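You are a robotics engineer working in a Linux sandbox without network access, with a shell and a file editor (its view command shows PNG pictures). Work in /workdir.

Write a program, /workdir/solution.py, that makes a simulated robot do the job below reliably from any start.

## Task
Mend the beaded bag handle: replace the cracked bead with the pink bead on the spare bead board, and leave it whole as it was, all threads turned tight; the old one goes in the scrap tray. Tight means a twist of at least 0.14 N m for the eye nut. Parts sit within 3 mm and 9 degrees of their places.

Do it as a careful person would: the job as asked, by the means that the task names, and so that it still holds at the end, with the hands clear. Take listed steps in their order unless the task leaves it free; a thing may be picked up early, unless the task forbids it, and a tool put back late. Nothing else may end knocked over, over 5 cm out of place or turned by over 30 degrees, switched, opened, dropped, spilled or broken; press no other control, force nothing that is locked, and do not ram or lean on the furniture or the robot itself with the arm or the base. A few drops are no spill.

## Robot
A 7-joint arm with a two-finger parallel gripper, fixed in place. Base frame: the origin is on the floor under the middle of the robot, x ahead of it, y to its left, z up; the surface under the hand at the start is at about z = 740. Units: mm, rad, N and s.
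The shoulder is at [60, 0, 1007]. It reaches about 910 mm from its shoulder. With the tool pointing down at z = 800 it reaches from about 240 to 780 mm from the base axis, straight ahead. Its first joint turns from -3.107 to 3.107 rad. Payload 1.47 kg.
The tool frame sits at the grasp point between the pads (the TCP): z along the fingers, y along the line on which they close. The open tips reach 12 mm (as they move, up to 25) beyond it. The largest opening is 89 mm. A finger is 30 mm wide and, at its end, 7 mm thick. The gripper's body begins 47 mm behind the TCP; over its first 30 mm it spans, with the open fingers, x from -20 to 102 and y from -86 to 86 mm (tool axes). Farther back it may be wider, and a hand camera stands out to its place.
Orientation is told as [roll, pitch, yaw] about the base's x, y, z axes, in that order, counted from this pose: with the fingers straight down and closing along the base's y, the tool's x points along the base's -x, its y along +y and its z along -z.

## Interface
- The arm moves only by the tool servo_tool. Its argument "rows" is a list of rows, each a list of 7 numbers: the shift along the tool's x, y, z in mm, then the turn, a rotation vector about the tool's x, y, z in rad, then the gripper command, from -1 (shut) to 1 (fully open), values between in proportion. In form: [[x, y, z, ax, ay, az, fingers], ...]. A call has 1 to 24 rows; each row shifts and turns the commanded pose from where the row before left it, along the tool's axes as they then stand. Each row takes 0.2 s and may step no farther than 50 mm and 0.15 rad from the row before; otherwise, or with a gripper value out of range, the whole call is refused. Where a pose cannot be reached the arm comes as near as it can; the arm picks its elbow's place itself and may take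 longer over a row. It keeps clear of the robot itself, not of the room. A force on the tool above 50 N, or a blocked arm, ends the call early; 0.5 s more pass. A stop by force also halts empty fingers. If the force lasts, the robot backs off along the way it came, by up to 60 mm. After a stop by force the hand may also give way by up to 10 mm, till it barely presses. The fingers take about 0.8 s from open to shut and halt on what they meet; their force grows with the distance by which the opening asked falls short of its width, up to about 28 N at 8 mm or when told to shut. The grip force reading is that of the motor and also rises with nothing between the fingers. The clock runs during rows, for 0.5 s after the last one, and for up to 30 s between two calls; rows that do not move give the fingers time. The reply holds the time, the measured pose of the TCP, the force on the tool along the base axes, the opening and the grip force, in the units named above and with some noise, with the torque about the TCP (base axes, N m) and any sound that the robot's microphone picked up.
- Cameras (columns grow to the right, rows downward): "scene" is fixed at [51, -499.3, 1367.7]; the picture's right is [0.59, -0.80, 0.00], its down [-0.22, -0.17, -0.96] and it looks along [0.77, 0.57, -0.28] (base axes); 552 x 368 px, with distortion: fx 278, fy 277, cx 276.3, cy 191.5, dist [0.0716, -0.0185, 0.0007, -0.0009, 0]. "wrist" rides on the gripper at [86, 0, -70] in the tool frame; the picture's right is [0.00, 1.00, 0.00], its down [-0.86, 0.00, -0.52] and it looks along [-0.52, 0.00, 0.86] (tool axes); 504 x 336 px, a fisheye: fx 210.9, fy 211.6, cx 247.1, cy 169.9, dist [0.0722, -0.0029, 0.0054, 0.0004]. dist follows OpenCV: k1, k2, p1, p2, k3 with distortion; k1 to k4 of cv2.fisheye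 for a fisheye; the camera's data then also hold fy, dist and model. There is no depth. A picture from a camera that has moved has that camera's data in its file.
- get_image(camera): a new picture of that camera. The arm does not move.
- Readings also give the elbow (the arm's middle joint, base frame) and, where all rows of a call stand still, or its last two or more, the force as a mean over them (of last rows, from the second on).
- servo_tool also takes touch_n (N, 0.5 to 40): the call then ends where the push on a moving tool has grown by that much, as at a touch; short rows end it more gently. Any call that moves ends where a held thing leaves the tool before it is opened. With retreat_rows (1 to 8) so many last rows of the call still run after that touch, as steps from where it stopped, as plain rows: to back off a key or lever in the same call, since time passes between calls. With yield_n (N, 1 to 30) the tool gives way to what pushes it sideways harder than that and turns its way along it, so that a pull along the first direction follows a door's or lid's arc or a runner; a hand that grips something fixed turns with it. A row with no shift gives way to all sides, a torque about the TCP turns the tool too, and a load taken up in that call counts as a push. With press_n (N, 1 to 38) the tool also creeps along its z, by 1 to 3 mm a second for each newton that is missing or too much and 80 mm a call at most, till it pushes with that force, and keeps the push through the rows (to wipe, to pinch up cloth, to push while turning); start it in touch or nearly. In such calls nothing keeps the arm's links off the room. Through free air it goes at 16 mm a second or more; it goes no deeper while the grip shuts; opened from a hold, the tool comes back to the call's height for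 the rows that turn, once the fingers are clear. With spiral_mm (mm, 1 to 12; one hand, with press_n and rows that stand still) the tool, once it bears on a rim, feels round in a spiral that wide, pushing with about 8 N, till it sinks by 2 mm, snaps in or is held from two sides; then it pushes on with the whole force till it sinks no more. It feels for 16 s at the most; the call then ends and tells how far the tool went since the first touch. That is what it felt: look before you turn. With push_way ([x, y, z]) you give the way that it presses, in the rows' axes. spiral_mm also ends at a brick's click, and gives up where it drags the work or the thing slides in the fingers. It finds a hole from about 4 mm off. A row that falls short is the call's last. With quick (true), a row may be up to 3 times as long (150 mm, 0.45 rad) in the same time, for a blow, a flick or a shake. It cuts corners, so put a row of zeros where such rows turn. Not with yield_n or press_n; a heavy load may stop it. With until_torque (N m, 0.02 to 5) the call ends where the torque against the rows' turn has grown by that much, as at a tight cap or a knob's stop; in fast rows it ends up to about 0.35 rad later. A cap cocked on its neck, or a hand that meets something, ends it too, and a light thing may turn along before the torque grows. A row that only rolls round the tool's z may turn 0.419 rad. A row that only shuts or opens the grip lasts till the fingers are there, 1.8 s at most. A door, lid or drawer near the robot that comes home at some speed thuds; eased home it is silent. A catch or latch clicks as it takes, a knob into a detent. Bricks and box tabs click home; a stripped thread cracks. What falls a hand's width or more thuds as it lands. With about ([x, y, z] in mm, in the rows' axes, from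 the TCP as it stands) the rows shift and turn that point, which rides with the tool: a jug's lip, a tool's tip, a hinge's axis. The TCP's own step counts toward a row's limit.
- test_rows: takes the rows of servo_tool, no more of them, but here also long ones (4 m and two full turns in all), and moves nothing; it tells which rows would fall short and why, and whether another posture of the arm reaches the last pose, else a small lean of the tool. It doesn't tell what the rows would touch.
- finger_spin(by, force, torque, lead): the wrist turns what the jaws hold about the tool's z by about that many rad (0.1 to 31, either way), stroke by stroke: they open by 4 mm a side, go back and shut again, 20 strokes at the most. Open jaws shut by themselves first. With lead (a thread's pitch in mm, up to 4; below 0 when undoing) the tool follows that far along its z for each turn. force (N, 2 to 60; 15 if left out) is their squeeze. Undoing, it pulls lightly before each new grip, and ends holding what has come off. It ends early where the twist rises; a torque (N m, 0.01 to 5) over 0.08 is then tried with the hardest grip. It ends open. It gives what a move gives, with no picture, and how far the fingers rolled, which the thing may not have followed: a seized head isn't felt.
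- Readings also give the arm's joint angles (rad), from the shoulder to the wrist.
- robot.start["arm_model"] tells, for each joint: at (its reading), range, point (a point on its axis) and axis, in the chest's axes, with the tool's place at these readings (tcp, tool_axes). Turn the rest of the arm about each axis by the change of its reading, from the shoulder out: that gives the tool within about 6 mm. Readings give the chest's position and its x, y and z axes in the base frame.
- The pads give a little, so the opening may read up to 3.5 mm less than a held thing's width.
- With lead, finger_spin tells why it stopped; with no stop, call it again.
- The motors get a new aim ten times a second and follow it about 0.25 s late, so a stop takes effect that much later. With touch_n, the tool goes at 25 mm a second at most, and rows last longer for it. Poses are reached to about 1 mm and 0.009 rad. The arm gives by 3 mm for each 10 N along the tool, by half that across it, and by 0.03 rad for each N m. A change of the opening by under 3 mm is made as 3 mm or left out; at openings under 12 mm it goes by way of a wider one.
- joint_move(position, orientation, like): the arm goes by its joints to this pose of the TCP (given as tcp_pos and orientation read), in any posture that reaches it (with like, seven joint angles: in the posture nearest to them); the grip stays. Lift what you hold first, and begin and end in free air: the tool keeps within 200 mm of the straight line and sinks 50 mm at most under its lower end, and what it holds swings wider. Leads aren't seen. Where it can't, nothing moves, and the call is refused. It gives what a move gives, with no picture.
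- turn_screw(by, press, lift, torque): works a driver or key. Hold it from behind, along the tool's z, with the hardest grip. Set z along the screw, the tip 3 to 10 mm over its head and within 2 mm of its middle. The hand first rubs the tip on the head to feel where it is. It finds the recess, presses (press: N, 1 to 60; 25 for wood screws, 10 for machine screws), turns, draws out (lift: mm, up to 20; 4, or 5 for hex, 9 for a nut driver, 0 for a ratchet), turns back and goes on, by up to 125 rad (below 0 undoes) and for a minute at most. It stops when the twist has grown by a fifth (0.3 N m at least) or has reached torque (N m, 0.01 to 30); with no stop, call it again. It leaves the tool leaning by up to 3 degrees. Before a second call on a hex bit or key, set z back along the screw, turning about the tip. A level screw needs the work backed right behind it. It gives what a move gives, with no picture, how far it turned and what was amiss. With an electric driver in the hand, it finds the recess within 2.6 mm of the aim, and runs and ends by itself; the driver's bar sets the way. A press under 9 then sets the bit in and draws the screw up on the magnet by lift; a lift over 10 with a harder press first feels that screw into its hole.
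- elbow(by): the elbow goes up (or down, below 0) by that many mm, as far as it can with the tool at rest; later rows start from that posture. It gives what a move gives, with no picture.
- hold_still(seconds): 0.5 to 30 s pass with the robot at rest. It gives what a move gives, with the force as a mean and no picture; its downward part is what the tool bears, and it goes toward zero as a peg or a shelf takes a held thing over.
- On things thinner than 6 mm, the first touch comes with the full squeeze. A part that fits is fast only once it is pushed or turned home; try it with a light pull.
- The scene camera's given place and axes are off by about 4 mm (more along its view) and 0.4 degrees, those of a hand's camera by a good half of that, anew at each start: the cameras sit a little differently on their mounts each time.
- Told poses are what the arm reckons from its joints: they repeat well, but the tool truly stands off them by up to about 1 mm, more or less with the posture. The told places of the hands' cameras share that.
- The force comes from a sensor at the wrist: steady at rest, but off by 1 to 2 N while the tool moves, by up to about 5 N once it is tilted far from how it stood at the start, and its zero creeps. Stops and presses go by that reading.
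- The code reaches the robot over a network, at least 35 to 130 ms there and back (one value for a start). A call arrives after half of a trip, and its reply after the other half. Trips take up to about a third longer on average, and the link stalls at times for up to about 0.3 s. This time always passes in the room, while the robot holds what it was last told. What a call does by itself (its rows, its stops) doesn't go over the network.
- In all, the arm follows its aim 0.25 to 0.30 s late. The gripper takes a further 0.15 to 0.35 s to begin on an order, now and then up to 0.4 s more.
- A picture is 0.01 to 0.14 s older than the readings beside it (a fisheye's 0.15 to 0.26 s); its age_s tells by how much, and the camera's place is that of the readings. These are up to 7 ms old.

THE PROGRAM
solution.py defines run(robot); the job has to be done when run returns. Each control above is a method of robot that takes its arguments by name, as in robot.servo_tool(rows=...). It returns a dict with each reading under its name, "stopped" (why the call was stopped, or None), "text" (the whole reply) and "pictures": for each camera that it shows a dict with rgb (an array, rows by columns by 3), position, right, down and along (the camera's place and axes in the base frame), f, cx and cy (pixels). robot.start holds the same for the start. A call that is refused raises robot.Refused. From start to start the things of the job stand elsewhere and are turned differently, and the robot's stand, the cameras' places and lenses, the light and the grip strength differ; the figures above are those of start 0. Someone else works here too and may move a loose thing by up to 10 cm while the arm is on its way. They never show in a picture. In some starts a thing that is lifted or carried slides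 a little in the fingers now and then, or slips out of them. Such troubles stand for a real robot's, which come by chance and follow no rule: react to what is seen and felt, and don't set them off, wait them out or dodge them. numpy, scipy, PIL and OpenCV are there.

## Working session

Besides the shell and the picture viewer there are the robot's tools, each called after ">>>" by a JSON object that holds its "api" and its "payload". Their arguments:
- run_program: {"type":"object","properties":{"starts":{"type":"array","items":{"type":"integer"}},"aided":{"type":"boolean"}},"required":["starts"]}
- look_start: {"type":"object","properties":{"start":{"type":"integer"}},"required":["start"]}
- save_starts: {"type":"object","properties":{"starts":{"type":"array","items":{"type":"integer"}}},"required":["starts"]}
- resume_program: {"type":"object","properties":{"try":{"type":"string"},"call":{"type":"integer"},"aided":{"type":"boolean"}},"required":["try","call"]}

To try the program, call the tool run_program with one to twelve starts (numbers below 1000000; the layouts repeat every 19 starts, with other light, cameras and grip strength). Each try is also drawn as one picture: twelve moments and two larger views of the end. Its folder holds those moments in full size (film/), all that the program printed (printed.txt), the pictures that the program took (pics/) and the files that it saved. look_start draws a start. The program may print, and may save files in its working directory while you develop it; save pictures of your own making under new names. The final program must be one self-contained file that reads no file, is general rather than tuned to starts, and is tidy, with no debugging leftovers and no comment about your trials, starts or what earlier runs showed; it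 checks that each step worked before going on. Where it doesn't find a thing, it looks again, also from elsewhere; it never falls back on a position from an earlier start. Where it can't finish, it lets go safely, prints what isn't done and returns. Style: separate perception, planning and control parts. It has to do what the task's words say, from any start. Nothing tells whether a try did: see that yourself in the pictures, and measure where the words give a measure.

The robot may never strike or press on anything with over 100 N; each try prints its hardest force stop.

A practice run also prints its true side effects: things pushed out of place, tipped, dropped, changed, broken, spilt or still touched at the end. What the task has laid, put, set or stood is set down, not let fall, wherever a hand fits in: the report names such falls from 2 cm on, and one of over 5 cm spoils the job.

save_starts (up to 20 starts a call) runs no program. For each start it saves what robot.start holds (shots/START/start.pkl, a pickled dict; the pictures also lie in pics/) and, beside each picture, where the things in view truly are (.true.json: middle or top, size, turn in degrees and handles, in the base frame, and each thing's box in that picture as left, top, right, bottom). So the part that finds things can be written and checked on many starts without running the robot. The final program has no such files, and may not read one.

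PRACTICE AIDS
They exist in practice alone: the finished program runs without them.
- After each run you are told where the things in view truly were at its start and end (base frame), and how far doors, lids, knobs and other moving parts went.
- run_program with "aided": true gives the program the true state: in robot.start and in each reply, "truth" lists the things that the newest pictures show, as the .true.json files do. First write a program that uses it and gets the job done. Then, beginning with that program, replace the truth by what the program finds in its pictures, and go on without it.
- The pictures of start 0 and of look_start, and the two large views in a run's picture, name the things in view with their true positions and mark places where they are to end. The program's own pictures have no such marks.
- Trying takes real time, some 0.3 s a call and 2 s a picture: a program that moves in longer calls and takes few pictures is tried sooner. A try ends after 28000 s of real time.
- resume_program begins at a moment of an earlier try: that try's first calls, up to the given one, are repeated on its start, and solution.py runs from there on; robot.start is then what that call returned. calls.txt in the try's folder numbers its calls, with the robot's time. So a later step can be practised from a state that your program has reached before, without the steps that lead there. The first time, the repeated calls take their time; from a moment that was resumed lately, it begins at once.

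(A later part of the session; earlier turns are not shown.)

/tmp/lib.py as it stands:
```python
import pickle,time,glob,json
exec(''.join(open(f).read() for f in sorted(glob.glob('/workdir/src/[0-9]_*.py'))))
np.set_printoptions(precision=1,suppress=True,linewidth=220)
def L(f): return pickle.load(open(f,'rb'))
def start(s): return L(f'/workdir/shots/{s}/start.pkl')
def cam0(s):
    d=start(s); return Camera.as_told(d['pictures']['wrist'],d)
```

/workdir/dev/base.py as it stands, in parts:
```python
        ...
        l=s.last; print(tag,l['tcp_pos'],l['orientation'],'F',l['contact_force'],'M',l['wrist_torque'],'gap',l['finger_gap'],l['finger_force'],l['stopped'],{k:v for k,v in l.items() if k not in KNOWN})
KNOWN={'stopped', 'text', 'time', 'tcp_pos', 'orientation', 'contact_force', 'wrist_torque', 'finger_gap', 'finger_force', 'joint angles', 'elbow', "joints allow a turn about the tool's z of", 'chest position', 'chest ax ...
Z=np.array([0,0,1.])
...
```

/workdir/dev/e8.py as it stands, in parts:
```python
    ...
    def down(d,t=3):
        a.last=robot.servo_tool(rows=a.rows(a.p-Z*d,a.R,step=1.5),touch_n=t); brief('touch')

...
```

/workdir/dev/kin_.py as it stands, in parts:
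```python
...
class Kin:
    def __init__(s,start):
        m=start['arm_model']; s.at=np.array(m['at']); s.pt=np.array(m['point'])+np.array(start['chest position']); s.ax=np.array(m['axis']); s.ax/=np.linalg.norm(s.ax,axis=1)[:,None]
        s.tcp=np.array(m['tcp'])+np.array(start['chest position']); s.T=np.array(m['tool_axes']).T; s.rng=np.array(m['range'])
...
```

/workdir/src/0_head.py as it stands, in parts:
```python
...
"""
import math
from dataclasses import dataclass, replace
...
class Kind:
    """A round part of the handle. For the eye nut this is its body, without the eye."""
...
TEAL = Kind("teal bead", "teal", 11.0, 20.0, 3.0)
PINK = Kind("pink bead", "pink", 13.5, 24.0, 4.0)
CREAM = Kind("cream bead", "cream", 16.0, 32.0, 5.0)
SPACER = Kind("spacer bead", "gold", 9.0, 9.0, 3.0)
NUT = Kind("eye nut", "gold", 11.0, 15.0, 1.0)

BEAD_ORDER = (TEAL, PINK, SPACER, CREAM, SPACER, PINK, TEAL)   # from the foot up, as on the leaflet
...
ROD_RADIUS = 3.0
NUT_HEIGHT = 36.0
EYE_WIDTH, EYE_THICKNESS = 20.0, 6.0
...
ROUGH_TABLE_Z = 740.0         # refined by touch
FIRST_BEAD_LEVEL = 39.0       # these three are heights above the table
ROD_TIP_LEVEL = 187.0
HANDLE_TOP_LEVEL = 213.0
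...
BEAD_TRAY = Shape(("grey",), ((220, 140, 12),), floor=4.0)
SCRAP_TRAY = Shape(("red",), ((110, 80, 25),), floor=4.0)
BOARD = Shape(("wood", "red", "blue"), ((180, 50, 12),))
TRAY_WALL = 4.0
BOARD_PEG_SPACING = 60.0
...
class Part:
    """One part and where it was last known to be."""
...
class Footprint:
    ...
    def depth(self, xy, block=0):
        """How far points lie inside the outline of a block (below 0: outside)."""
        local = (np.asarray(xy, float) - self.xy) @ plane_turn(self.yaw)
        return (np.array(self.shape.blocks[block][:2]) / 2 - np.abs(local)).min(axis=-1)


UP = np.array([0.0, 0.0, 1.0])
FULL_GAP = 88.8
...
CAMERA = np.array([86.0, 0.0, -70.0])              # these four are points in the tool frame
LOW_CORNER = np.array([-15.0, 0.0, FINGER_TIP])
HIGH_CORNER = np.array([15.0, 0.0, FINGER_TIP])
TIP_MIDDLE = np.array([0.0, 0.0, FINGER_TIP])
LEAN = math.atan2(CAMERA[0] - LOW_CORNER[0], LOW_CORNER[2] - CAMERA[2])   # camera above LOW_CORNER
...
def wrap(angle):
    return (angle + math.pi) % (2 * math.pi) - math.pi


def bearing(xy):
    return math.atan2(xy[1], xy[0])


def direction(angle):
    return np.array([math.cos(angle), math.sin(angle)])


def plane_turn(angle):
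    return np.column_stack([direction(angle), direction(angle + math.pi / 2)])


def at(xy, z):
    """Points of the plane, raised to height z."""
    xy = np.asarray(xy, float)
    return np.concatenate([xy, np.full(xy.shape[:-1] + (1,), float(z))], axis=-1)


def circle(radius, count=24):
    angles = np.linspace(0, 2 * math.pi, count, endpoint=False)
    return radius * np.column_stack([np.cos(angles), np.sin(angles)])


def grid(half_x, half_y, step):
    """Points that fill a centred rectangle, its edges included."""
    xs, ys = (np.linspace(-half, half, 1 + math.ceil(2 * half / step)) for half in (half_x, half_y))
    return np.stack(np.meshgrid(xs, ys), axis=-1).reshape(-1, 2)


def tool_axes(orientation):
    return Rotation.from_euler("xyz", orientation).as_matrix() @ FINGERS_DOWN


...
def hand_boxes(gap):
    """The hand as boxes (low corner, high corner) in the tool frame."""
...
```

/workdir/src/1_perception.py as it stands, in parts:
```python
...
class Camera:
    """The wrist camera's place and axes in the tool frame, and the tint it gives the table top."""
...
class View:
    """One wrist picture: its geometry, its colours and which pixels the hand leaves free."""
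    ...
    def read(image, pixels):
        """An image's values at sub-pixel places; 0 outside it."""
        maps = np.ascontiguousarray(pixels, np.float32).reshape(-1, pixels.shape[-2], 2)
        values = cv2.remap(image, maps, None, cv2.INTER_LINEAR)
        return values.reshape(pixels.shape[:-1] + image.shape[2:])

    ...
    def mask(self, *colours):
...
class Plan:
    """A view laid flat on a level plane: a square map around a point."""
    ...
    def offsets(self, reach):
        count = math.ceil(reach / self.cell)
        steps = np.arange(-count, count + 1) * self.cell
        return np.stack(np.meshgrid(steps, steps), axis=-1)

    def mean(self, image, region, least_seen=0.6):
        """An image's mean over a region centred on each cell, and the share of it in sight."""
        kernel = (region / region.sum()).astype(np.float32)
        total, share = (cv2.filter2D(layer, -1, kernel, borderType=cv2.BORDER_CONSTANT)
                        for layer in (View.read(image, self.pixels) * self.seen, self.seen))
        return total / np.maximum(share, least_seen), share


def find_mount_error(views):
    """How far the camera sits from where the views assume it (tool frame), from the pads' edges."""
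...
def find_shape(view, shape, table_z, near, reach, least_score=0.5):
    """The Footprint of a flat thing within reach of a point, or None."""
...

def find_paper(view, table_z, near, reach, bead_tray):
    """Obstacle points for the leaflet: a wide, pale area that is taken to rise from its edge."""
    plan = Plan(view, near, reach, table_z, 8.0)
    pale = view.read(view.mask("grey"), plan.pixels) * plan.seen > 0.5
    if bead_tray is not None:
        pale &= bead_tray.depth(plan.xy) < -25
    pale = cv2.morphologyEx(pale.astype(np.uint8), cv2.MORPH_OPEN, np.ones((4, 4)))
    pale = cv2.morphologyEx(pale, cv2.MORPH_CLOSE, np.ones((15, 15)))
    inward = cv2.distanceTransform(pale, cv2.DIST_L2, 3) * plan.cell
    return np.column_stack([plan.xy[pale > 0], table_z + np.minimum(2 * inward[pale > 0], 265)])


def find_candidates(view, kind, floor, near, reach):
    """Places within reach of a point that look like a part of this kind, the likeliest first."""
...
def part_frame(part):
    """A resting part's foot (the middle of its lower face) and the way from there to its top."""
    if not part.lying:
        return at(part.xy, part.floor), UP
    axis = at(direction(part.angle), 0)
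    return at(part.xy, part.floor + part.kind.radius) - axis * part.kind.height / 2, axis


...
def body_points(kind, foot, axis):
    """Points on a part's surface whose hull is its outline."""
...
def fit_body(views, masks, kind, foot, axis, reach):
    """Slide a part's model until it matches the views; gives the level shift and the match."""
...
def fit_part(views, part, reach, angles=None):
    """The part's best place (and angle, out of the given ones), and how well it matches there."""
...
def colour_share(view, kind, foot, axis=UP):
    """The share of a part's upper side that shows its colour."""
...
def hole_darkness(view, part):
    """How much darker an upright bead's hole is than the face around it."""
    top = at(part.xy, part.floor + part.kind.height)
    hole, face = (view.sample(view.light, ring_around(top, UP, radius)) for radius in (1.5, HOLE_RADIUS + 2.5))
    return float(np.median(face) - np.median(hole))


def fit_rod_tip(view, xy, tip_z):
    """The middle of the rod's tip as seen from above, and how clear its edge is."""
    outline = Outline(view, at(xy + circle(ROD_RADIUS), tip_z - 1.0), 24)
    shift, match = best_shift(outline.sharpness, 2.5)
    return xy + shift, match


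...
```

```bash
cd /workdir; cat > src/2_planning.py <<'E'

# ======================================================================================
# Planning
# ======================================================================================

HOVER = 45.0                  # the hand stops this far above a place to look at it
GRIP_ROOM = 12.0              # the fingers open this much wider than a part
EYE_OPENING = 34.0
EYE_GRIP_LEVEL = 19.5         # finger tips above the nut's foot
LOOK_TILT = 0.26
SCOOP_TILT = -0.44            # leaning back, so that a lying part can be turned upright
STEEPEST_TILT = 0.92          # any more and the forearm comes too near the table
FOREARM_RADIUS = 55.0
PARKING_SPACE = 45.0
# Headings relative to the line from the base, the best first. A leaning hand must not point along
# that line, where the wrist is singular.
LEAN_SWINGS = (-0.8, -0.6, -1.0, -1.25, -1.5, 0.8, 0.6, 1.0, 1.25, 1.5, -1.8, 1.8, -2.1, 2.1)
UPRIGHT_SWINGS = (-0.8, 0.0, -0.4, 0.4, 0.8, -1.2, 1.2, -1.6, 1.6, -2.0, 2.0, -2.4, 2.4)


@dataclass(frozen=True, eq=False)
class Pose:
    """The TCP's place, the way the camera side faces, and how far the fingers lean that way."""
    tcp: np.ndarray
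    heading: float
    tilt: float

    @classmethod
    def placing(cls, anchor, point, heading, tilt):
        """The pose that puts a point of the tool frame on a point of the base frame."""
        return cls(point - cls(point, heading, tilt).axes @ anchor, heading, tilt)

    @classmethod
    def measured(cls, readings):
        axes = tool_axes(readings["orientation"])
        heading = math.atan2(axes[0, 1], -axes[1, 1])
        tilt = math.atan2(axes[:2, 2] @ direction(heading), -axes[2, 2])
        return cls(np.array(readings["tcp_pos"], float), heading, tilt)

    @property
    def orientation(self):
        return [0.0, float(self.tilt), float(wrap(self.heading + math.pi))]

    @property
    def axes(self):
        return tool_axes(self.orientation)

    @property
    def swing(self):
        return wrap(self.heading - bearing(self.tcp))

    def point(self, anchor):
        return self.tcp + self.axes @ anchor

    def shifted(self, xy=(0.0, 0.0), z=0.0):
        return replace(self, tcp=self.tcp + at(xy, z))

    def above(self, z):
        """The same pose, but no lower than z."""
        return self.shifted(z=max(z - self.tcp[2], 0.0))

    def drawn_in(self, tilt):
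        """A pose on the same bearing, well within reach, in which the hand can swing freely."""
        radius = np.clip(np.linalg.norm(self.tcp[:2]), 450.0, 600.0)
        return Pose(at(radius * direction(bearing(self.tcp)), self.tcp[2]), self.heading, tilt)


def path(start, end, step, turn):
    """Poses from start to end that go around the base, not past it, in steps within the limits."""
    first, last = (np.array([np.linalg.norm(pose.tcp[:2]), bearing(pose.tcp), pose.tcp[2], pose.swing, pose.tilt])
                   for pose in (start, end))
    outward, around, rise, swing, tilt = last - first
    length = math.sqrt(outward ** 2 + (around * max(first[0], last[0])) ** 2 + rise ** 2)
    count = max(1, math.ceil(length / step - 1e-6), math.ceil(math.hypot(around + swing, tilt) / turn))
    return [Pose(at(radius * direction(angle), z), angle + swing, tilt)
            for radius, angle, z, swing, tilt in np.linspace(first, last, count + 1)[1:]]


def route(start, end, cruise_z):
    """Waypoints from one pose to another: up, across, and down."""
    turn = abs(end.swing - start.swing)
    if np.linalg.norm(end.tcp[:2] - start.tcp[:2]) < 15 and turn + abs(end.tilt - start.tilt) < 0.1:
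        z = max(start.tcp[2], end.tcp[2])
        return [start.above(z), end.above(z), end]
    first, last = start.above(cruise_z), end.above(cruise_z)
    same_side = start.swing * end.swing > 0 and min(abs(start.swing), abs(end.swing)) > 0.4
    if same_side or max(start.tilt, end.tilt) <= LOOK_TILT + 0.05:
        return [first, last, end]
    return [first, first.drawn_in(LOOK_TILT), last.drawn_in(LOOK_TILT), last, end]


class ArmModel:
    """The arm's kinematics, for postures with the elbow up."""
    MOVING = [0, 1, 3, 4, 5, 6]
    LEAST = np.array([-2.9, -1.5, -0.1, 0.75, -2.6, 0.2, -2.9])
    MOST = np.array([2.9, 1.9, 0.1, 2.75, 2.6, 2.6, 2.9])

    def __init__(self, start):
        model, chest, to_base = start["arm_model"], start["chest position"], np.array(start["chest axes"])
        self.home = np.array(model["at"])
        self.points = np.array(model["point"]) @ to_base + chest
        self.axes = np.array(model["axis"]) @ to_base
        self.axes /= np.linalg.norm(self.axes, axis=1, keepdims=True)
        self.tcp = np.array(model["tcp"]) @ to_base + chest
        self.tool = (np.array(model["tool_axes"]) @ to_base).T

    def forward(self, angles):
        """The TCP, the tool's axes, and each joint's place and axis."""
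        turn, shift, points, axes = np.eye(3), np.zeros(3), [], []
        steps = Rotation.from_rotvec(self.axes * (angles - self.home)[:, None]).as_matrix()
        for point, axis, step in zip(self.points, self.axes, steps):
            points.append(turn @ point + shift)
            axes.append(turn @ axis)
            shift = shift + turn @ (point - step @ point)
            turn = turn @ step
        return turn @ self.tcp + shift, turn @ self.tool, np.array(points), np.array(axes)

    def posture(self, pose):
        """Joint angles that reach a pose with room to spare, or None."""
        angles = np.array([bearing(pose.tcp), 0.3, 0.0, 1.5, 0.0, 1.2, -pose.swing])
        for target in (pose.drawn_in(0.0), pose.drawn_in(pose.tilt / 2), pose):
            angles, reached = self._approach(angles, target)
        return angles if reached and np.all((angles > self.LEAST) & (angles < self.MOST)) else None

    def _approach(self, angles, pose):
        angles, wanted = angles.copy(), pose.axes
        for _ in range(25):
            tcp, tool, points, axes = self.forward(angles)
            error = np.r_[(pose.tcp - tcp) / 300, Rotation.from_matrix(wanted @ tool.T).as_rotvec()]
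            if np.linalg.norm(error) < 2e-3:
                return angles, True
            jacobian = np.vstack([np.cross(axes, tcp - points).T / 300, axes.T])[:, self.MOVING]
            step = jacobian.T @ np.linalg.solve(jacobian @ jacobian.T + 1e-3 * np.eye(6), error)
            angles[self.MOVING] += step * min(1.0, 0.4 / np.abs(step).max())
        return angles, False


class Bench:
    """What is known about the things on the table."""

    def __init__(self):
        self.table_z = ROUGH_TABLE_Z
        self.rod = None
        self.jig = self.bead_tray = self.scrap_tray = self.board = None
        self.paper = np.empty((0, 3))
        self.bare_table = np.empty((0, 2))
        self.nut = Part(NUT, NUT.name)
        self.spare = Part(PINK, "spare bead")
        self.on_rod = [Part(kind, kind.name) for kind in BEAD_ORDER] + [self.nut]
        self.parts = self.on_rod + [self.spare]

    @property
    def rod_tip_z(self):
        return self.table_z + ROD_TIP_LEVEL

    @property
    def top_z(self):
        """Height of the handle's highest point."""
        return self.table_z + HANDLE_TOP_LEVEL if self.nut in self.on_rod else self.rod_tip_z

    @property
    def cruise_z(self):
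        """A TCP height at which the hand and what it holds pass over the handle."""
        return self.table_z + (HANDLE_TOP_LEVEL + 40 if self.nut in self.on_rod else ROD_TIP_LEVEL + 56)

    def seat_z(self, part):
        """Height of a part's foot on the rod; if it is not there yet, on top of those that are."""
        below = self.on_rod[:self.on_rod.index(part)] if part in self.on_rod else self.on_rod
        return self.table_z + FIRST_BEAD_LEVEL + sum(other.kind.height for other in below)

    def footprints(self):
        return [each for each in (self.jig, self.bead_tray, self.scrap_tray, self.board) if each is not None]

    def floor_at(self, xy):
        heights = [block[2] if each.shape.floor is None else each.shape.floor
                   for each in self.footprints() for i, block in enumerate(each.shape.blocks)
                   if each.depth(xy, i) > 0]
        return self.table_z + max(heights, default=0.0)

    def loose_parts(self, without=None):
        return [part for part in self.parts if part.xy is not None and part is not without]

    def handle_points(self):
        """Points on the rod and on the parts that are threaded on it."""
        levels = np.arange(self.table_z + FIRST_BEAD_LEVEL, self.rod_tip_z, 6.0)
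        return np.vstack([at(self.rod + circle(ROD_RADIUS, 6), z) for z in [*levels, self.rod_tip_z]]
                         + [body_points(part.kind, at(self.rod, self.seat_z(part)), UP) for part in self.on_rod])

    def obstacles(self, without=None, handle=True):
        groups = [self.paper] + [body_points(part.kind, *part_frame(part)) for part in self.loose_parts(without)]
        for each in self.footprints():
            for length, width, height in each.shape.blocks:
                top = grid(length / 2, width / 2, TRAY_WALL)
                if each.shape.floor is not None:
                    top = top[(np.array([length, width]) / 2 - np.abs(top)).min(axis=1) <= TRAY_WALL]
                groups.append(at(each.to_base(top), self.table_z + height))
        if self.board is not None:
            for peg in self.board.to_base([[-BOARD_PEG_SPACING, 0], [BOARD_PEG_SPACING, 0]]):
                groups.append(body_points(PINK, at(peg, self.floor_at(peg)), UP))
        return np.vstack(groups + ([self.handle_points()] if handle else []))


def clearance(pose, gap, obstacles):
    """The least distance between the hand and any obstacle point."""
    local = (obstacles - pose.tcp) @ pose.axes
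    local = local[(np.abs(local[:, :2]) < 130).all(axis=1) & (local[:, 2] < 45)]
    boxes = hand_boxes(gap)
    outside = np.maximum(np.maximum(boxes[:, None, 0] - local, local - boxes[:, None, 1]), 0)
    return np.linalg.norm(outside, axis=-1).min(initial=99.0)


@dataclass(frozen=True, eq=False)
class Grip:
    """How to close the fingers on a part."""
    pose: Pose
    opening: float
    width: float              # the gap to expect
    ready: bool = True        # False: the part has to be set down and taken anew before it is fitted


@dataclass(eq=False)
class Hold:
    """A part in the fingers; foot and axis are in the tool frame."""
    part: Part
    grip: Grip
    foot: np.ndarray
    axis: np.ndarray
    gap: float

    @property
    def upright_tilt(self):
        """The hand's tilt at which the part would stand on its foot."""
        return math.atan2(self.axis[0], -self.axis[2])


def pinch_level(kind):
    """Height of the finger tips above the foot of an upright part."""
    return min(6.0, kind.height / 4 - 0.5)


def pinch(kind, foot, heading, tilt, room=GRIP_ROOM):
    """A grip on the side of an upright part."""
    anchor = LOW_CORNER if tilt > 0 else TIP_MIDDLE
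    pose = Pose.placing(anchor, foot + pinch_level(kind) * UP, heading, tilt)
    return Grip(pose, 2 * kind.radius + room, 2 * kind.radius, ready=tilt == LEAN and kind is not NUT)


def scoop(part, heading, tilt):
    """A grip on the side of a lying part, with the heading along its axis."""
    anchor = LOW_CORNER if tilt > 0 else TIP_MIDDLE
    ahead, rise = (3.0, HIGH_CORNER[0] * math.sin(-tilt)) if tilt < 0 else (0.0, 0.0)
    point = at(part.xy + ahead * direction(heading), part.floor + 2.5 + rise)
    return Grip(Pose.placing(anchor, point, heading, tilt), 2 * part.kind.radius + GRIP_ROOM,
                2 * part.kind.radius, ready=False)


def eye_grip(foot, heading):
    """A grip from straight above on the flats of the nut's eye."""
    return Grip(Pose.placing(TIP_MIDDLE, foot + EYE_GRIP_LEVEL * UP, heading, 0.0), EYE_OPENING, EYE_THICKNESS)


def along_axis(angle, xy, swing):
    """Of the two headings along a line at xy, the one whose swing is nearer to the given one."""
    return bearing(xy) + swing + wrap(2 * (angle - bearing(xy) - swing)) / 2


class Planner:
    """Chooses hand poses that the arm reaches and that keep clear of the things on the bench."""

    def __init__(self, start, bench):
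        self.arm = ArmModel(start)
        self.bench = bench

    def reachable(self, pose, obstacles=np.empty((0, 3))):
        """Whether the arm gets to a pose from above without its forearm meeting an obstacle."""
        angles = self.arm.posture(pose)
        if angles is None or self.arm.posture(pose.above(self.bench.cruise_z)) is None:
            return False
        elbow, wrist = self.arm.forward(angles)[2][[3, 5]]
        forearm = np.linspace(elbow, wrist, 15)
        return np.linalg.norm(obstacles[:, None] - forearm, axis=-1).min(initial=999.0) > FOREARM_RADIUS + 10

    def _first_clear(self, grips, obstacles, margins=(10.0, 3.0)):
        for margin in margins:
            for grip in grips:
                if (clearance(grip.pose, grip.opening, obstacles) >= margin
                        and clearance(grip.pose.shifted(z=HOVER), grip.opening, obstacles) >= margin
                        and self.reachable(grip.pose, obstacles)):
                    return grip
        return None

    def _first_clear_pose(self, poses, gap, obstacles, margins=(10.0,)):
        grip = self._first_clear([Grip(pose, gap, gap) for pose in poses], obstacles, margins)
        return None if grip is None else grip.pose

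    def overview(self, xy, height=400.0):
        """A pose for a wide look down on a place, or as near to it as the arm gets."""
        for radius in np.arange(min(max(np.linalg.norm(xy), 480.0), 760.0), 400.0, -30.0):
            point = at(radius * direction(bearing(xy)), self.bench.table_z + height)
            pose = Pose.placing(CAMERA, point, bearing(xy) - 0.45, LOOK_TILT)
            if self.arm.posture(pose) is not None:
                return pose
        return None

    def rod_heading(self):
        """A heading for all the work on the rod."""
        foot = at(self.bench.rod, self.bench.table_z + FIRST_BEAD_LEVEL + TEAL.height)
        grips = [pinch(PINK, foot, bearing(foot) + swing, LEAN) for swing in LEAN_SWINGS]
        grip = self._first_clear(grips, self.bench.obstacles(handle=False))
        return None if grip is None else grip.pose.heading

    def side_look(self, part, azimuth):
        """A pose from which the camera sees a threaded bead's side; azimuth 0 is the robot's side."""
        sight = bearing(self.bench.rod) + azimuth
        poses = [Pose.placing(CAMERA, at(self.bench.rod - distance * direction(sight), self.bench.seat_z(part) + rise),
                              sight + aside, LEAN + 0.1)
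                 for rise, distance in ((131, 130), (150, 145)) for aside in (-0.6, 0.6)]
        return self._first_clear_pose(poses, FULL_GAP, self.bench.obstacles())

    def close_look(self, part, trial, opening):
        """A pose with the camera straight above the place where a part is thought to be."""
        obstacles, foot = self.bench.obstacles(without=part), at(trial.xy, trial.floor)
        grips = [pinch(part.kind, foot, bearing(foot) + swing, LEAN) for swing in LEAN_SWINGS]
        best = self._first_clear(grips, obstacles)
        poses = [grip.pose.shifted(z=rise) for rise in (HOVER, 2 * HOVER, 4 * HOVER)
                 for grip in ([] if best is None else [best]) + grips]
        return self._first_clear_pose(poses, opening, obstacles, (5.0,))

    def _best_grips(self, part):
        """The grips that get a loose part ready for the rod soonest."""
        foot = at(part.xy, part.floor)
        if part.lying:
            ways = [part.angle] if part.kind is NUT else [along_axis(part.angle, foot, swing) for swing in (0, math.pi)]
            return [scoop(part, way + aside, SCOOP_TILT) for aside in (0.0, -0.15, 0.15) for way in ways]
        if part.kind is NUT:
            return [eye_grip(foot, along_axis(part.angle, foot, swing)) for swing in (0, math.pi)]
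        return [pinch(part.kind, foot, bearing(foot) + swing, LEAN) for swing in LEAN_SWINGS]

    def _other_grips(self, part):
        """Grips that only serve to get a part out of an awkward place."""
        foot = at(part.xy, part.floor)
        if part.lying:
            return [scoop(part, along_axis(part.angle, foot, swing) + aside, tilt)
                    for aside in (0.0, -0.2, 0.2, -0.4, 0.4) for tilt in (0.0, 0.4, LEAN) for swing in (0, math.pi)]
        return [pinch(part.kind, foot, bearing(foot) + swing, tilt, room)
                for room in (GRIP_ROOM, 5.0) for tilt in (LEAN, 0.0, 0.4) for swing in np.arange(-2.4, 2.5, 0.15)]

    def pick(self, part):
        obstacles = self.bench.obstacles(without=part)
        return (self._first_clear(self._best_grips(part), obstacles)
                or self._first_clear(self._other_grips(part), obstacles, (6.0, 2.0, 0.1)))

    def _set_downs(self, hold, xy):
        """Ways to set the held part down at a place: the hand's pose, and the part as it then rests."""
        floor, kind = self.bench.floor_at(xy), hold.part.kind
        tilt = min(hold.upright_tilt, STEEPEST_TILT)
        if abs(hold.upright_tilt - tilt) < 0.3 and tilt > SCOOP_TILT:
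            for swing in LEAN_SWINGS if tilt > LOOK_TILT else UPRIGHT_SWINGS:
                heading = bearing(xy) + swing
                yield (Pose.placing(hold.foot, at(xy, floor), heading, tilt),
                       Part(kind, hold.part.name, xy, floor, False, heading))
        else:
            for swing in (-math.pi / 2, math.pi / 2):
                pose = Pose.placing(hold.foot + hold.axis * kind.height / 2, at(xy, floor + kind.radius),
                                    bearing(xy) + swing, hold.grip.pose.tilt)
                yield pose, Part(kind, hold.part.name, xy, floor, True, bearing(pose.axes @ hold.axis))

    def _set_down(self, hold, places, margin, to_be_taken_again):
        obstacles = self.bench.obstacles(without=hold.part)
        for xy in places:
            for pose, resting in itertools.islice(self._set_downs(hold, xy), 3 if to_be_taken_again else None):
                if self._first_clear_pose([pose], hold.grip.opening, obstacles, (margin,)) is None:
                    continue
                if not to_be_taken_again or self._first_clear(self._best_grips(resting), obstacles):
                    return pose, resting
        return None

    def parking(self, hold):
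        """A free place for the held part: in the bead tray if the arm can work there, else on the table."""
        bench, groups = self.bench, [self.bench.bare_table]
        if bench.bead_tray is not None:
            length, width, _ = BEAD_TRAY.blocks[0]
            groups.insert(0, bench.bead_tray.to_base(grid(length / 2 - 28, width / 2 - 28, 14.0)))
        taken = np.array([part.xy for part in bench.loose_parts(without=hold.part)]).reshape(-1, 2)
        for places in groups:
            free = places[np.linalg.norm(places[:, None] - taken, axis=-1).min(axis=1, initial=999) >= PARKING_SPACE]
            effort = np.linalg.norm(free - bench.rod, axis=1) + np.abs(np.linalg.norm(free, axis=1) - 550)
            found = self._set_down(hold, free[np.argsort(effort)[:40]], 6.0, to_be_taken_again=True)
            if found is not None:
                return found
        return None

    def scrapping(self, hold):
        """A place for the held part in the scrap tray, as near its middle as the hand gets."""
        length, width, _ = SCRAP_TRAY.blocks[0]
        inside = grid(length / 2 - 25, width / 2 - 25, 7.5)
        places = self.bench.scrap_tray.to_base(inside[np.argsort(np.linalg.norm(inside, axis=1))])
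        return self._set_down(hold, places, 8.0, False) or self._set_down(hold, places, 3.0, False)
E
sed -i 's/^import math$/import itertools\nimport math/' src/0_head.py
python3 - <<'E'
s=open('/workdir/src/1_perception.py').read()
s=s.replace('''def find_paper(view''','''def find_board(view, table_z, near, reach):
    """The spare bead board, which is told from other wood by the blue bead on it."""
    for xy in find_candidates(view, BLUE, table_z + BOARD.blocks[0][2], near, reach):
        board = find_shape(view, BOARD, table_z, xy, BOARD_PEG_SPACING + 15, least_score=0.3)
        if board is not None:
            return board
    return None


def find_bare_table(view, table_z, near, reach):
    """Places with nothing but table top for some way around them."""
    plan = Plan(view, near, reach, table_z, 5.0)
    bare, _ = plan.mean(view.mask("cream"), (np.linalg.norm(plan.offsets(50), axis=-1) <= 50) * 1.0, least_seen=1.0)
    return plan.xy[::4, ::4][bare[::4, ::4] > 0.95]


def find_paper(view''')
s=s.replace('''def fit_rod_tip(view''','''def find_eye_angle(view, xy, foot_z):
    """The way the nut's eye runs, from the edges that cross its top as seen from above."""
    plan = Plan(view, xy, 8.0, foot_z + NUT_HEIGHT - 5, 0.5)
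    along_y, along_x = np.gradient(view.read(view.light, plan.pixels))
    inside = np.linalg.norm(plan.xy - xy, axis=-1) <= 7.5
    return float(np.angle(((along_x + 1j * along_y) ** 2)[inside].sum()) / 2 + math.pi / 2)


def fit_rod_tip(view''')
open('/workdir/src/1_perception.py','w').write(s)
s=open('/workdir/src/0_head.py').read()
s=s.replace('''NUT = Kind(''','''BLUE = Kind("blue bead", "blue", 11.0, 20.0, 3.0)
NUT = Kind(''')
open('/workdir/src/0_head.py','w').write(s)
E
cat > /tmp/t4.py <<'E'
exec(open('/tmp/lib.py').read())
for st in (4,7,10,11,13,14,16):
    D=[L(f'/workdir/runs/012_start{st}/snap_{i:03d}.pkl') for i in range(5)]; c=cam0(st)
    T={t['name']:t for d in D for t in d['truth'] if 'centre' in t and (t['name']!='pink bead' or t['centre'][2]<770)}
    rod=np.array(T['eye nut']['centre'][:2])
    V=[View(c,d['pic'],d) for d in D]; c=Camera(c.place+find_mount_error(V[:4]),c.axes,V[0].tint); V=[View(c,d['pic'],d) for d in D]
    b=find_board(V[0],740,rod,450); tr=find_shape(V[0],BEAD_TRAY,740,rod,400)
    pp=find_paper(V[0],740,rod,450,tr); bare=find_bare_table(V[0],740,rod,300)
    p,m=fit_part([V[1]],Part(NUT,'',rod+[2,1],917),6)
    print(st,None if b is None else b.xy-T['spare bead board']['centre'][:2],'eye',round(math.degrees(find_eye_angle(V[1],p.xy,917))),T['eye nut']['yaw'],'paper',len(pp),pp.min(0)[:2]-rod if len(pp) else 0,pp.max(0) if len(pp) else 0,'bare',len(bare))
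print([(k,v['centre'],v['size']) for k,v in T.items()])
D=[L(f'/workdir/runs/008_start0/snap_{i:03d}.pkl') for i in range(47)]; c=cam0(0); d=start(0); v=View(c,d['pictures']['wrist'],d)
c=Camera(c.place+find_mount_error([v]),c.axes,v.tint)
K=dict(teal=TEAL,pink=PINK,spacer=SPACER,cream=CREAM,cracked=PINK)
for d in D:
    if not d['tag']: continue
    w,n=d['tag'].split(); k=K[n]; v=View(c,d['pic'],d); corner=v.tcp+v.tool@LOW_CORNER
    if w=='above': print('\n',n,'rod',*fit_rod_tip(v,np.array([650.5,250]),927),end=' ')
    elif w=='left':
        p,m=fit_part([v],Part(k,'',corner[:2],744),8); print(w,p.xy-corner[:2],round(m,2),'hole',round(hole_darkness(v,p),2),'col',round(colour_share(v,k,at(p.xy,744)),2),end=' ')
    else:
        foot=corner-UP*(2 if k is SPACER else 4); s,m=fit_body([v],[v.mask(k.colour)],k,foot,UP,5); print(w,plane_turn(-Pose.measured(d).heading)@s,round(m,2),end=' ')
E
python3 /tmp/t4.py
```

```text
4 [2.5 5.5] eye 89 -90.0 paper 365 [ 238. -298.] [1046.   216.   831.7] bare 306
7 [-1.   4.5] eye 91 -90.0 paper 361 [ 214. -266.] [1096.   264.   816.4] bare 293
10 [3.  5.5] eye 100 -90.0 paper 0 0 0 bare 294
11 [1.5 4.5] eye 84 -90.0 paper 344 [ 238. -298.] [1046.   192.   831.7] bare 303
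13 [2.5 4.5] eye 87 -90.0 paper 109 [ 246. -170.] [966.  202.  801.1] bare 320
14 [5.  1.5] eye 52 -135.0 paper 33 [  94. -210.] [ 700.  -594.   785.8] bare 251
16 [4.5 1. ] eye 91 -90.0 paper 70 [166. -34.] [838.  222.  801.1] bare 253
[('teal bead', [600.0, 200.0, 907.0], [22.0, 21.0, 20.0]), ('pink bead', [590.0, 104.0, 753.0], [27.0, 26.0, 24.0]), ('cream bead', [600.0, 200.0, 848.0], [32.0, 30.0, 32.0]), ('eye nut', [600.0, 200.0, 935.0], [22.0, 22.0, 36.0]), ('cracked bead', [600.0, 200.0, 811.0], [27.0, 26.0, 24.0]), ('red bead', [518.0, 105.0, 764.0], [27.0, 26.0, 24.0]), ('spare bead board', [555.0, 58.0, 751.0], [180.0, 50.0, 22.0]), ('blue bead', [593.0, 11.0, 762.0], [22.0, 21.0, 20.0]), ('scrap tray', [720.0, -30.0, 752.0], [110.0, 80.0, 25.0]), ('bead tray', [640.0, 440.0, 746.0], [220.0, 140.0, 12.0]), ('leaflet', [868.0, 359.0, 873.0], [420.0, 193.0, 265.0]), ('spacer bead', [600.0, 200.0, 868.0], [18.0, 17.0, 9.0]), ('handle rod', [600.0, 200.0, 839.0], [20.0, 20.0, 175.0])]

 teal rod [650.3 250.5] 1.5752487182617188 at [-0.7  1.5] 2.03 grip [-1.2  0.3] 2.0 lift [-0.1  0.1] 2.13 set [-0.4  0.3] 2.51 open [2.5 3.9] 0.56 left [-1.   8.8] 0.82 hole 0.14 col 0.48 
 pink rod [649.7 249.7] 1.457483172416687 at [-1.4 -0.8] 2.81 grip [-1.2 -0.3] 2.64 lift [-1.4 -0.3] 2.4 set [-1.   0.1] 2.24 open [-1.   0.1] 2.31 left [-4.7 -4. ] 2.46 hole 1.79 col 0.99 
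 spacer rod [651.  250.3] 1.4618480205535889 at [-1.4  0.4] 2.23 grip [-0.6  1.4] 2.25 lift [-0.6  0.6] 2.81 set [-1.4  0.5] 2.61 open [-1.3  0.7] 2.55 left [-0.2  2.3] 2.49 hole 2.05 col 0.82 
 cream rod [650.3 250.8] 0.9619442224502563 at [-1.2 -0.3] 1.78 grip [-1.4 -1.2] 1.69 lift [-1.3 -1. ] 1.19 set [-1.3  0.1] 1.78 open [-1. -0.] 1.87 left [ 0.7 -0.3] 1.93 hole 1.9 col 1.0 
 spacer rod [650.  251.4] 1.1670291423797607 at [ 1.8 -3.2] 1.29 grip [2.8 0.1] 1.31 lift [-1.6  0.4] 3.03 set [-2.7  0.1] 2.61 open [-2.7  0.4] 2.79 left [-1.7  0.3] 2.45 hole 1.75 col 0.75 
 cracked rod [651.  250.6] 1.2583246231079102 at [-1.4  1.1] 1.83 grip [-1.4  0.1] 1.98 lift [-1.6  0.1] 2.66 set [-1.4  0. ] 2.06 open [-1.5 -0.2] 2.17 left [-2.1  1.2] 2.41 hole 1.79 col 1.0 
```

```bash
cd /workdir; cat > /tmp/t5.py <<'E'
exec(open('/tmp/lib.py').read())
ims=[]
for st in (4,7,10,11,13,14,16):
    d=L(f'/workdir/runs/012_start{st}/snap_000.pkl'); v=View(cam0(st),d['pic'],d)
    T={t['name']:t for i in range(5) for t in L(f'/workdir/runs/012_start{st}/snap_{i:03d}.pkl')['truth']}
    print(st,T['eye nut']['centre'],[(n,t['centre'],t.get('yaw'),t['size']) for n,t in T.items() if 'centre' in t and n in('leaflet','bag','handbag')], v.tint*100)
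    m=np.dstack([v.mask('cream'),v.mask('wood'),v.mask('grey')])*255*v.free[...,None]
    ims.append(np.vstack([d['pic']['rgb'],m.astype(np.uint8)]))
ims.append(ims[0]*0)
cv2.imwrite('/tmp/m.png',np.vstack([np.hstack(ims[:4]),np.hstack(ims[4:])])[...,::-1])
E
python3 /tmp/t5.py
```

```text
4 [600.0, 250.0, 935.0] [('leaflet', [919.0, 221.0, 873.0], -92.0, [420.0, 193.0, 265.0])] [ 13.  -22.9]
7 [650.0, 250.0, 935.0] [('leaflet', [946.0, 249.0, 873.0], -85.0, [420.0, 193.0, 265.0])] [ 18. -27.]
10 [700.0, 150.0, 935.0] [('leaflet', [1023.0, 268.0, 873.0], -87.0, [420.0, 193.0, 265.0])] [  8.5 -21.5]
11 [600.0, 250.0, 935.0] [('leaflet', [940.0, 210.0, 873.0], -97.0, [420.0, 193.0, 265.0])] [  5.7 -16.1]
13 [600.0, 300.0, 935.0] [('leaflet', [915.0, 365.0, 873.0], -86.0, [420.0, 193.0, 265.0])] [ 11.7 -21. ]
14 [566.0, -424.0, 935.0] [('leaflet', [862.0, -568.0, 873.0], -143.0, [420.0, 193.0, 265.0])] [ 15.4 -23.8]
16 [600.0, 200.0, 935.0] [('leaflet', [868.0, 359.0, 873.0], -97.0, [420.0, 193.0, 265.0])] [ 14.5 -24.8]
```

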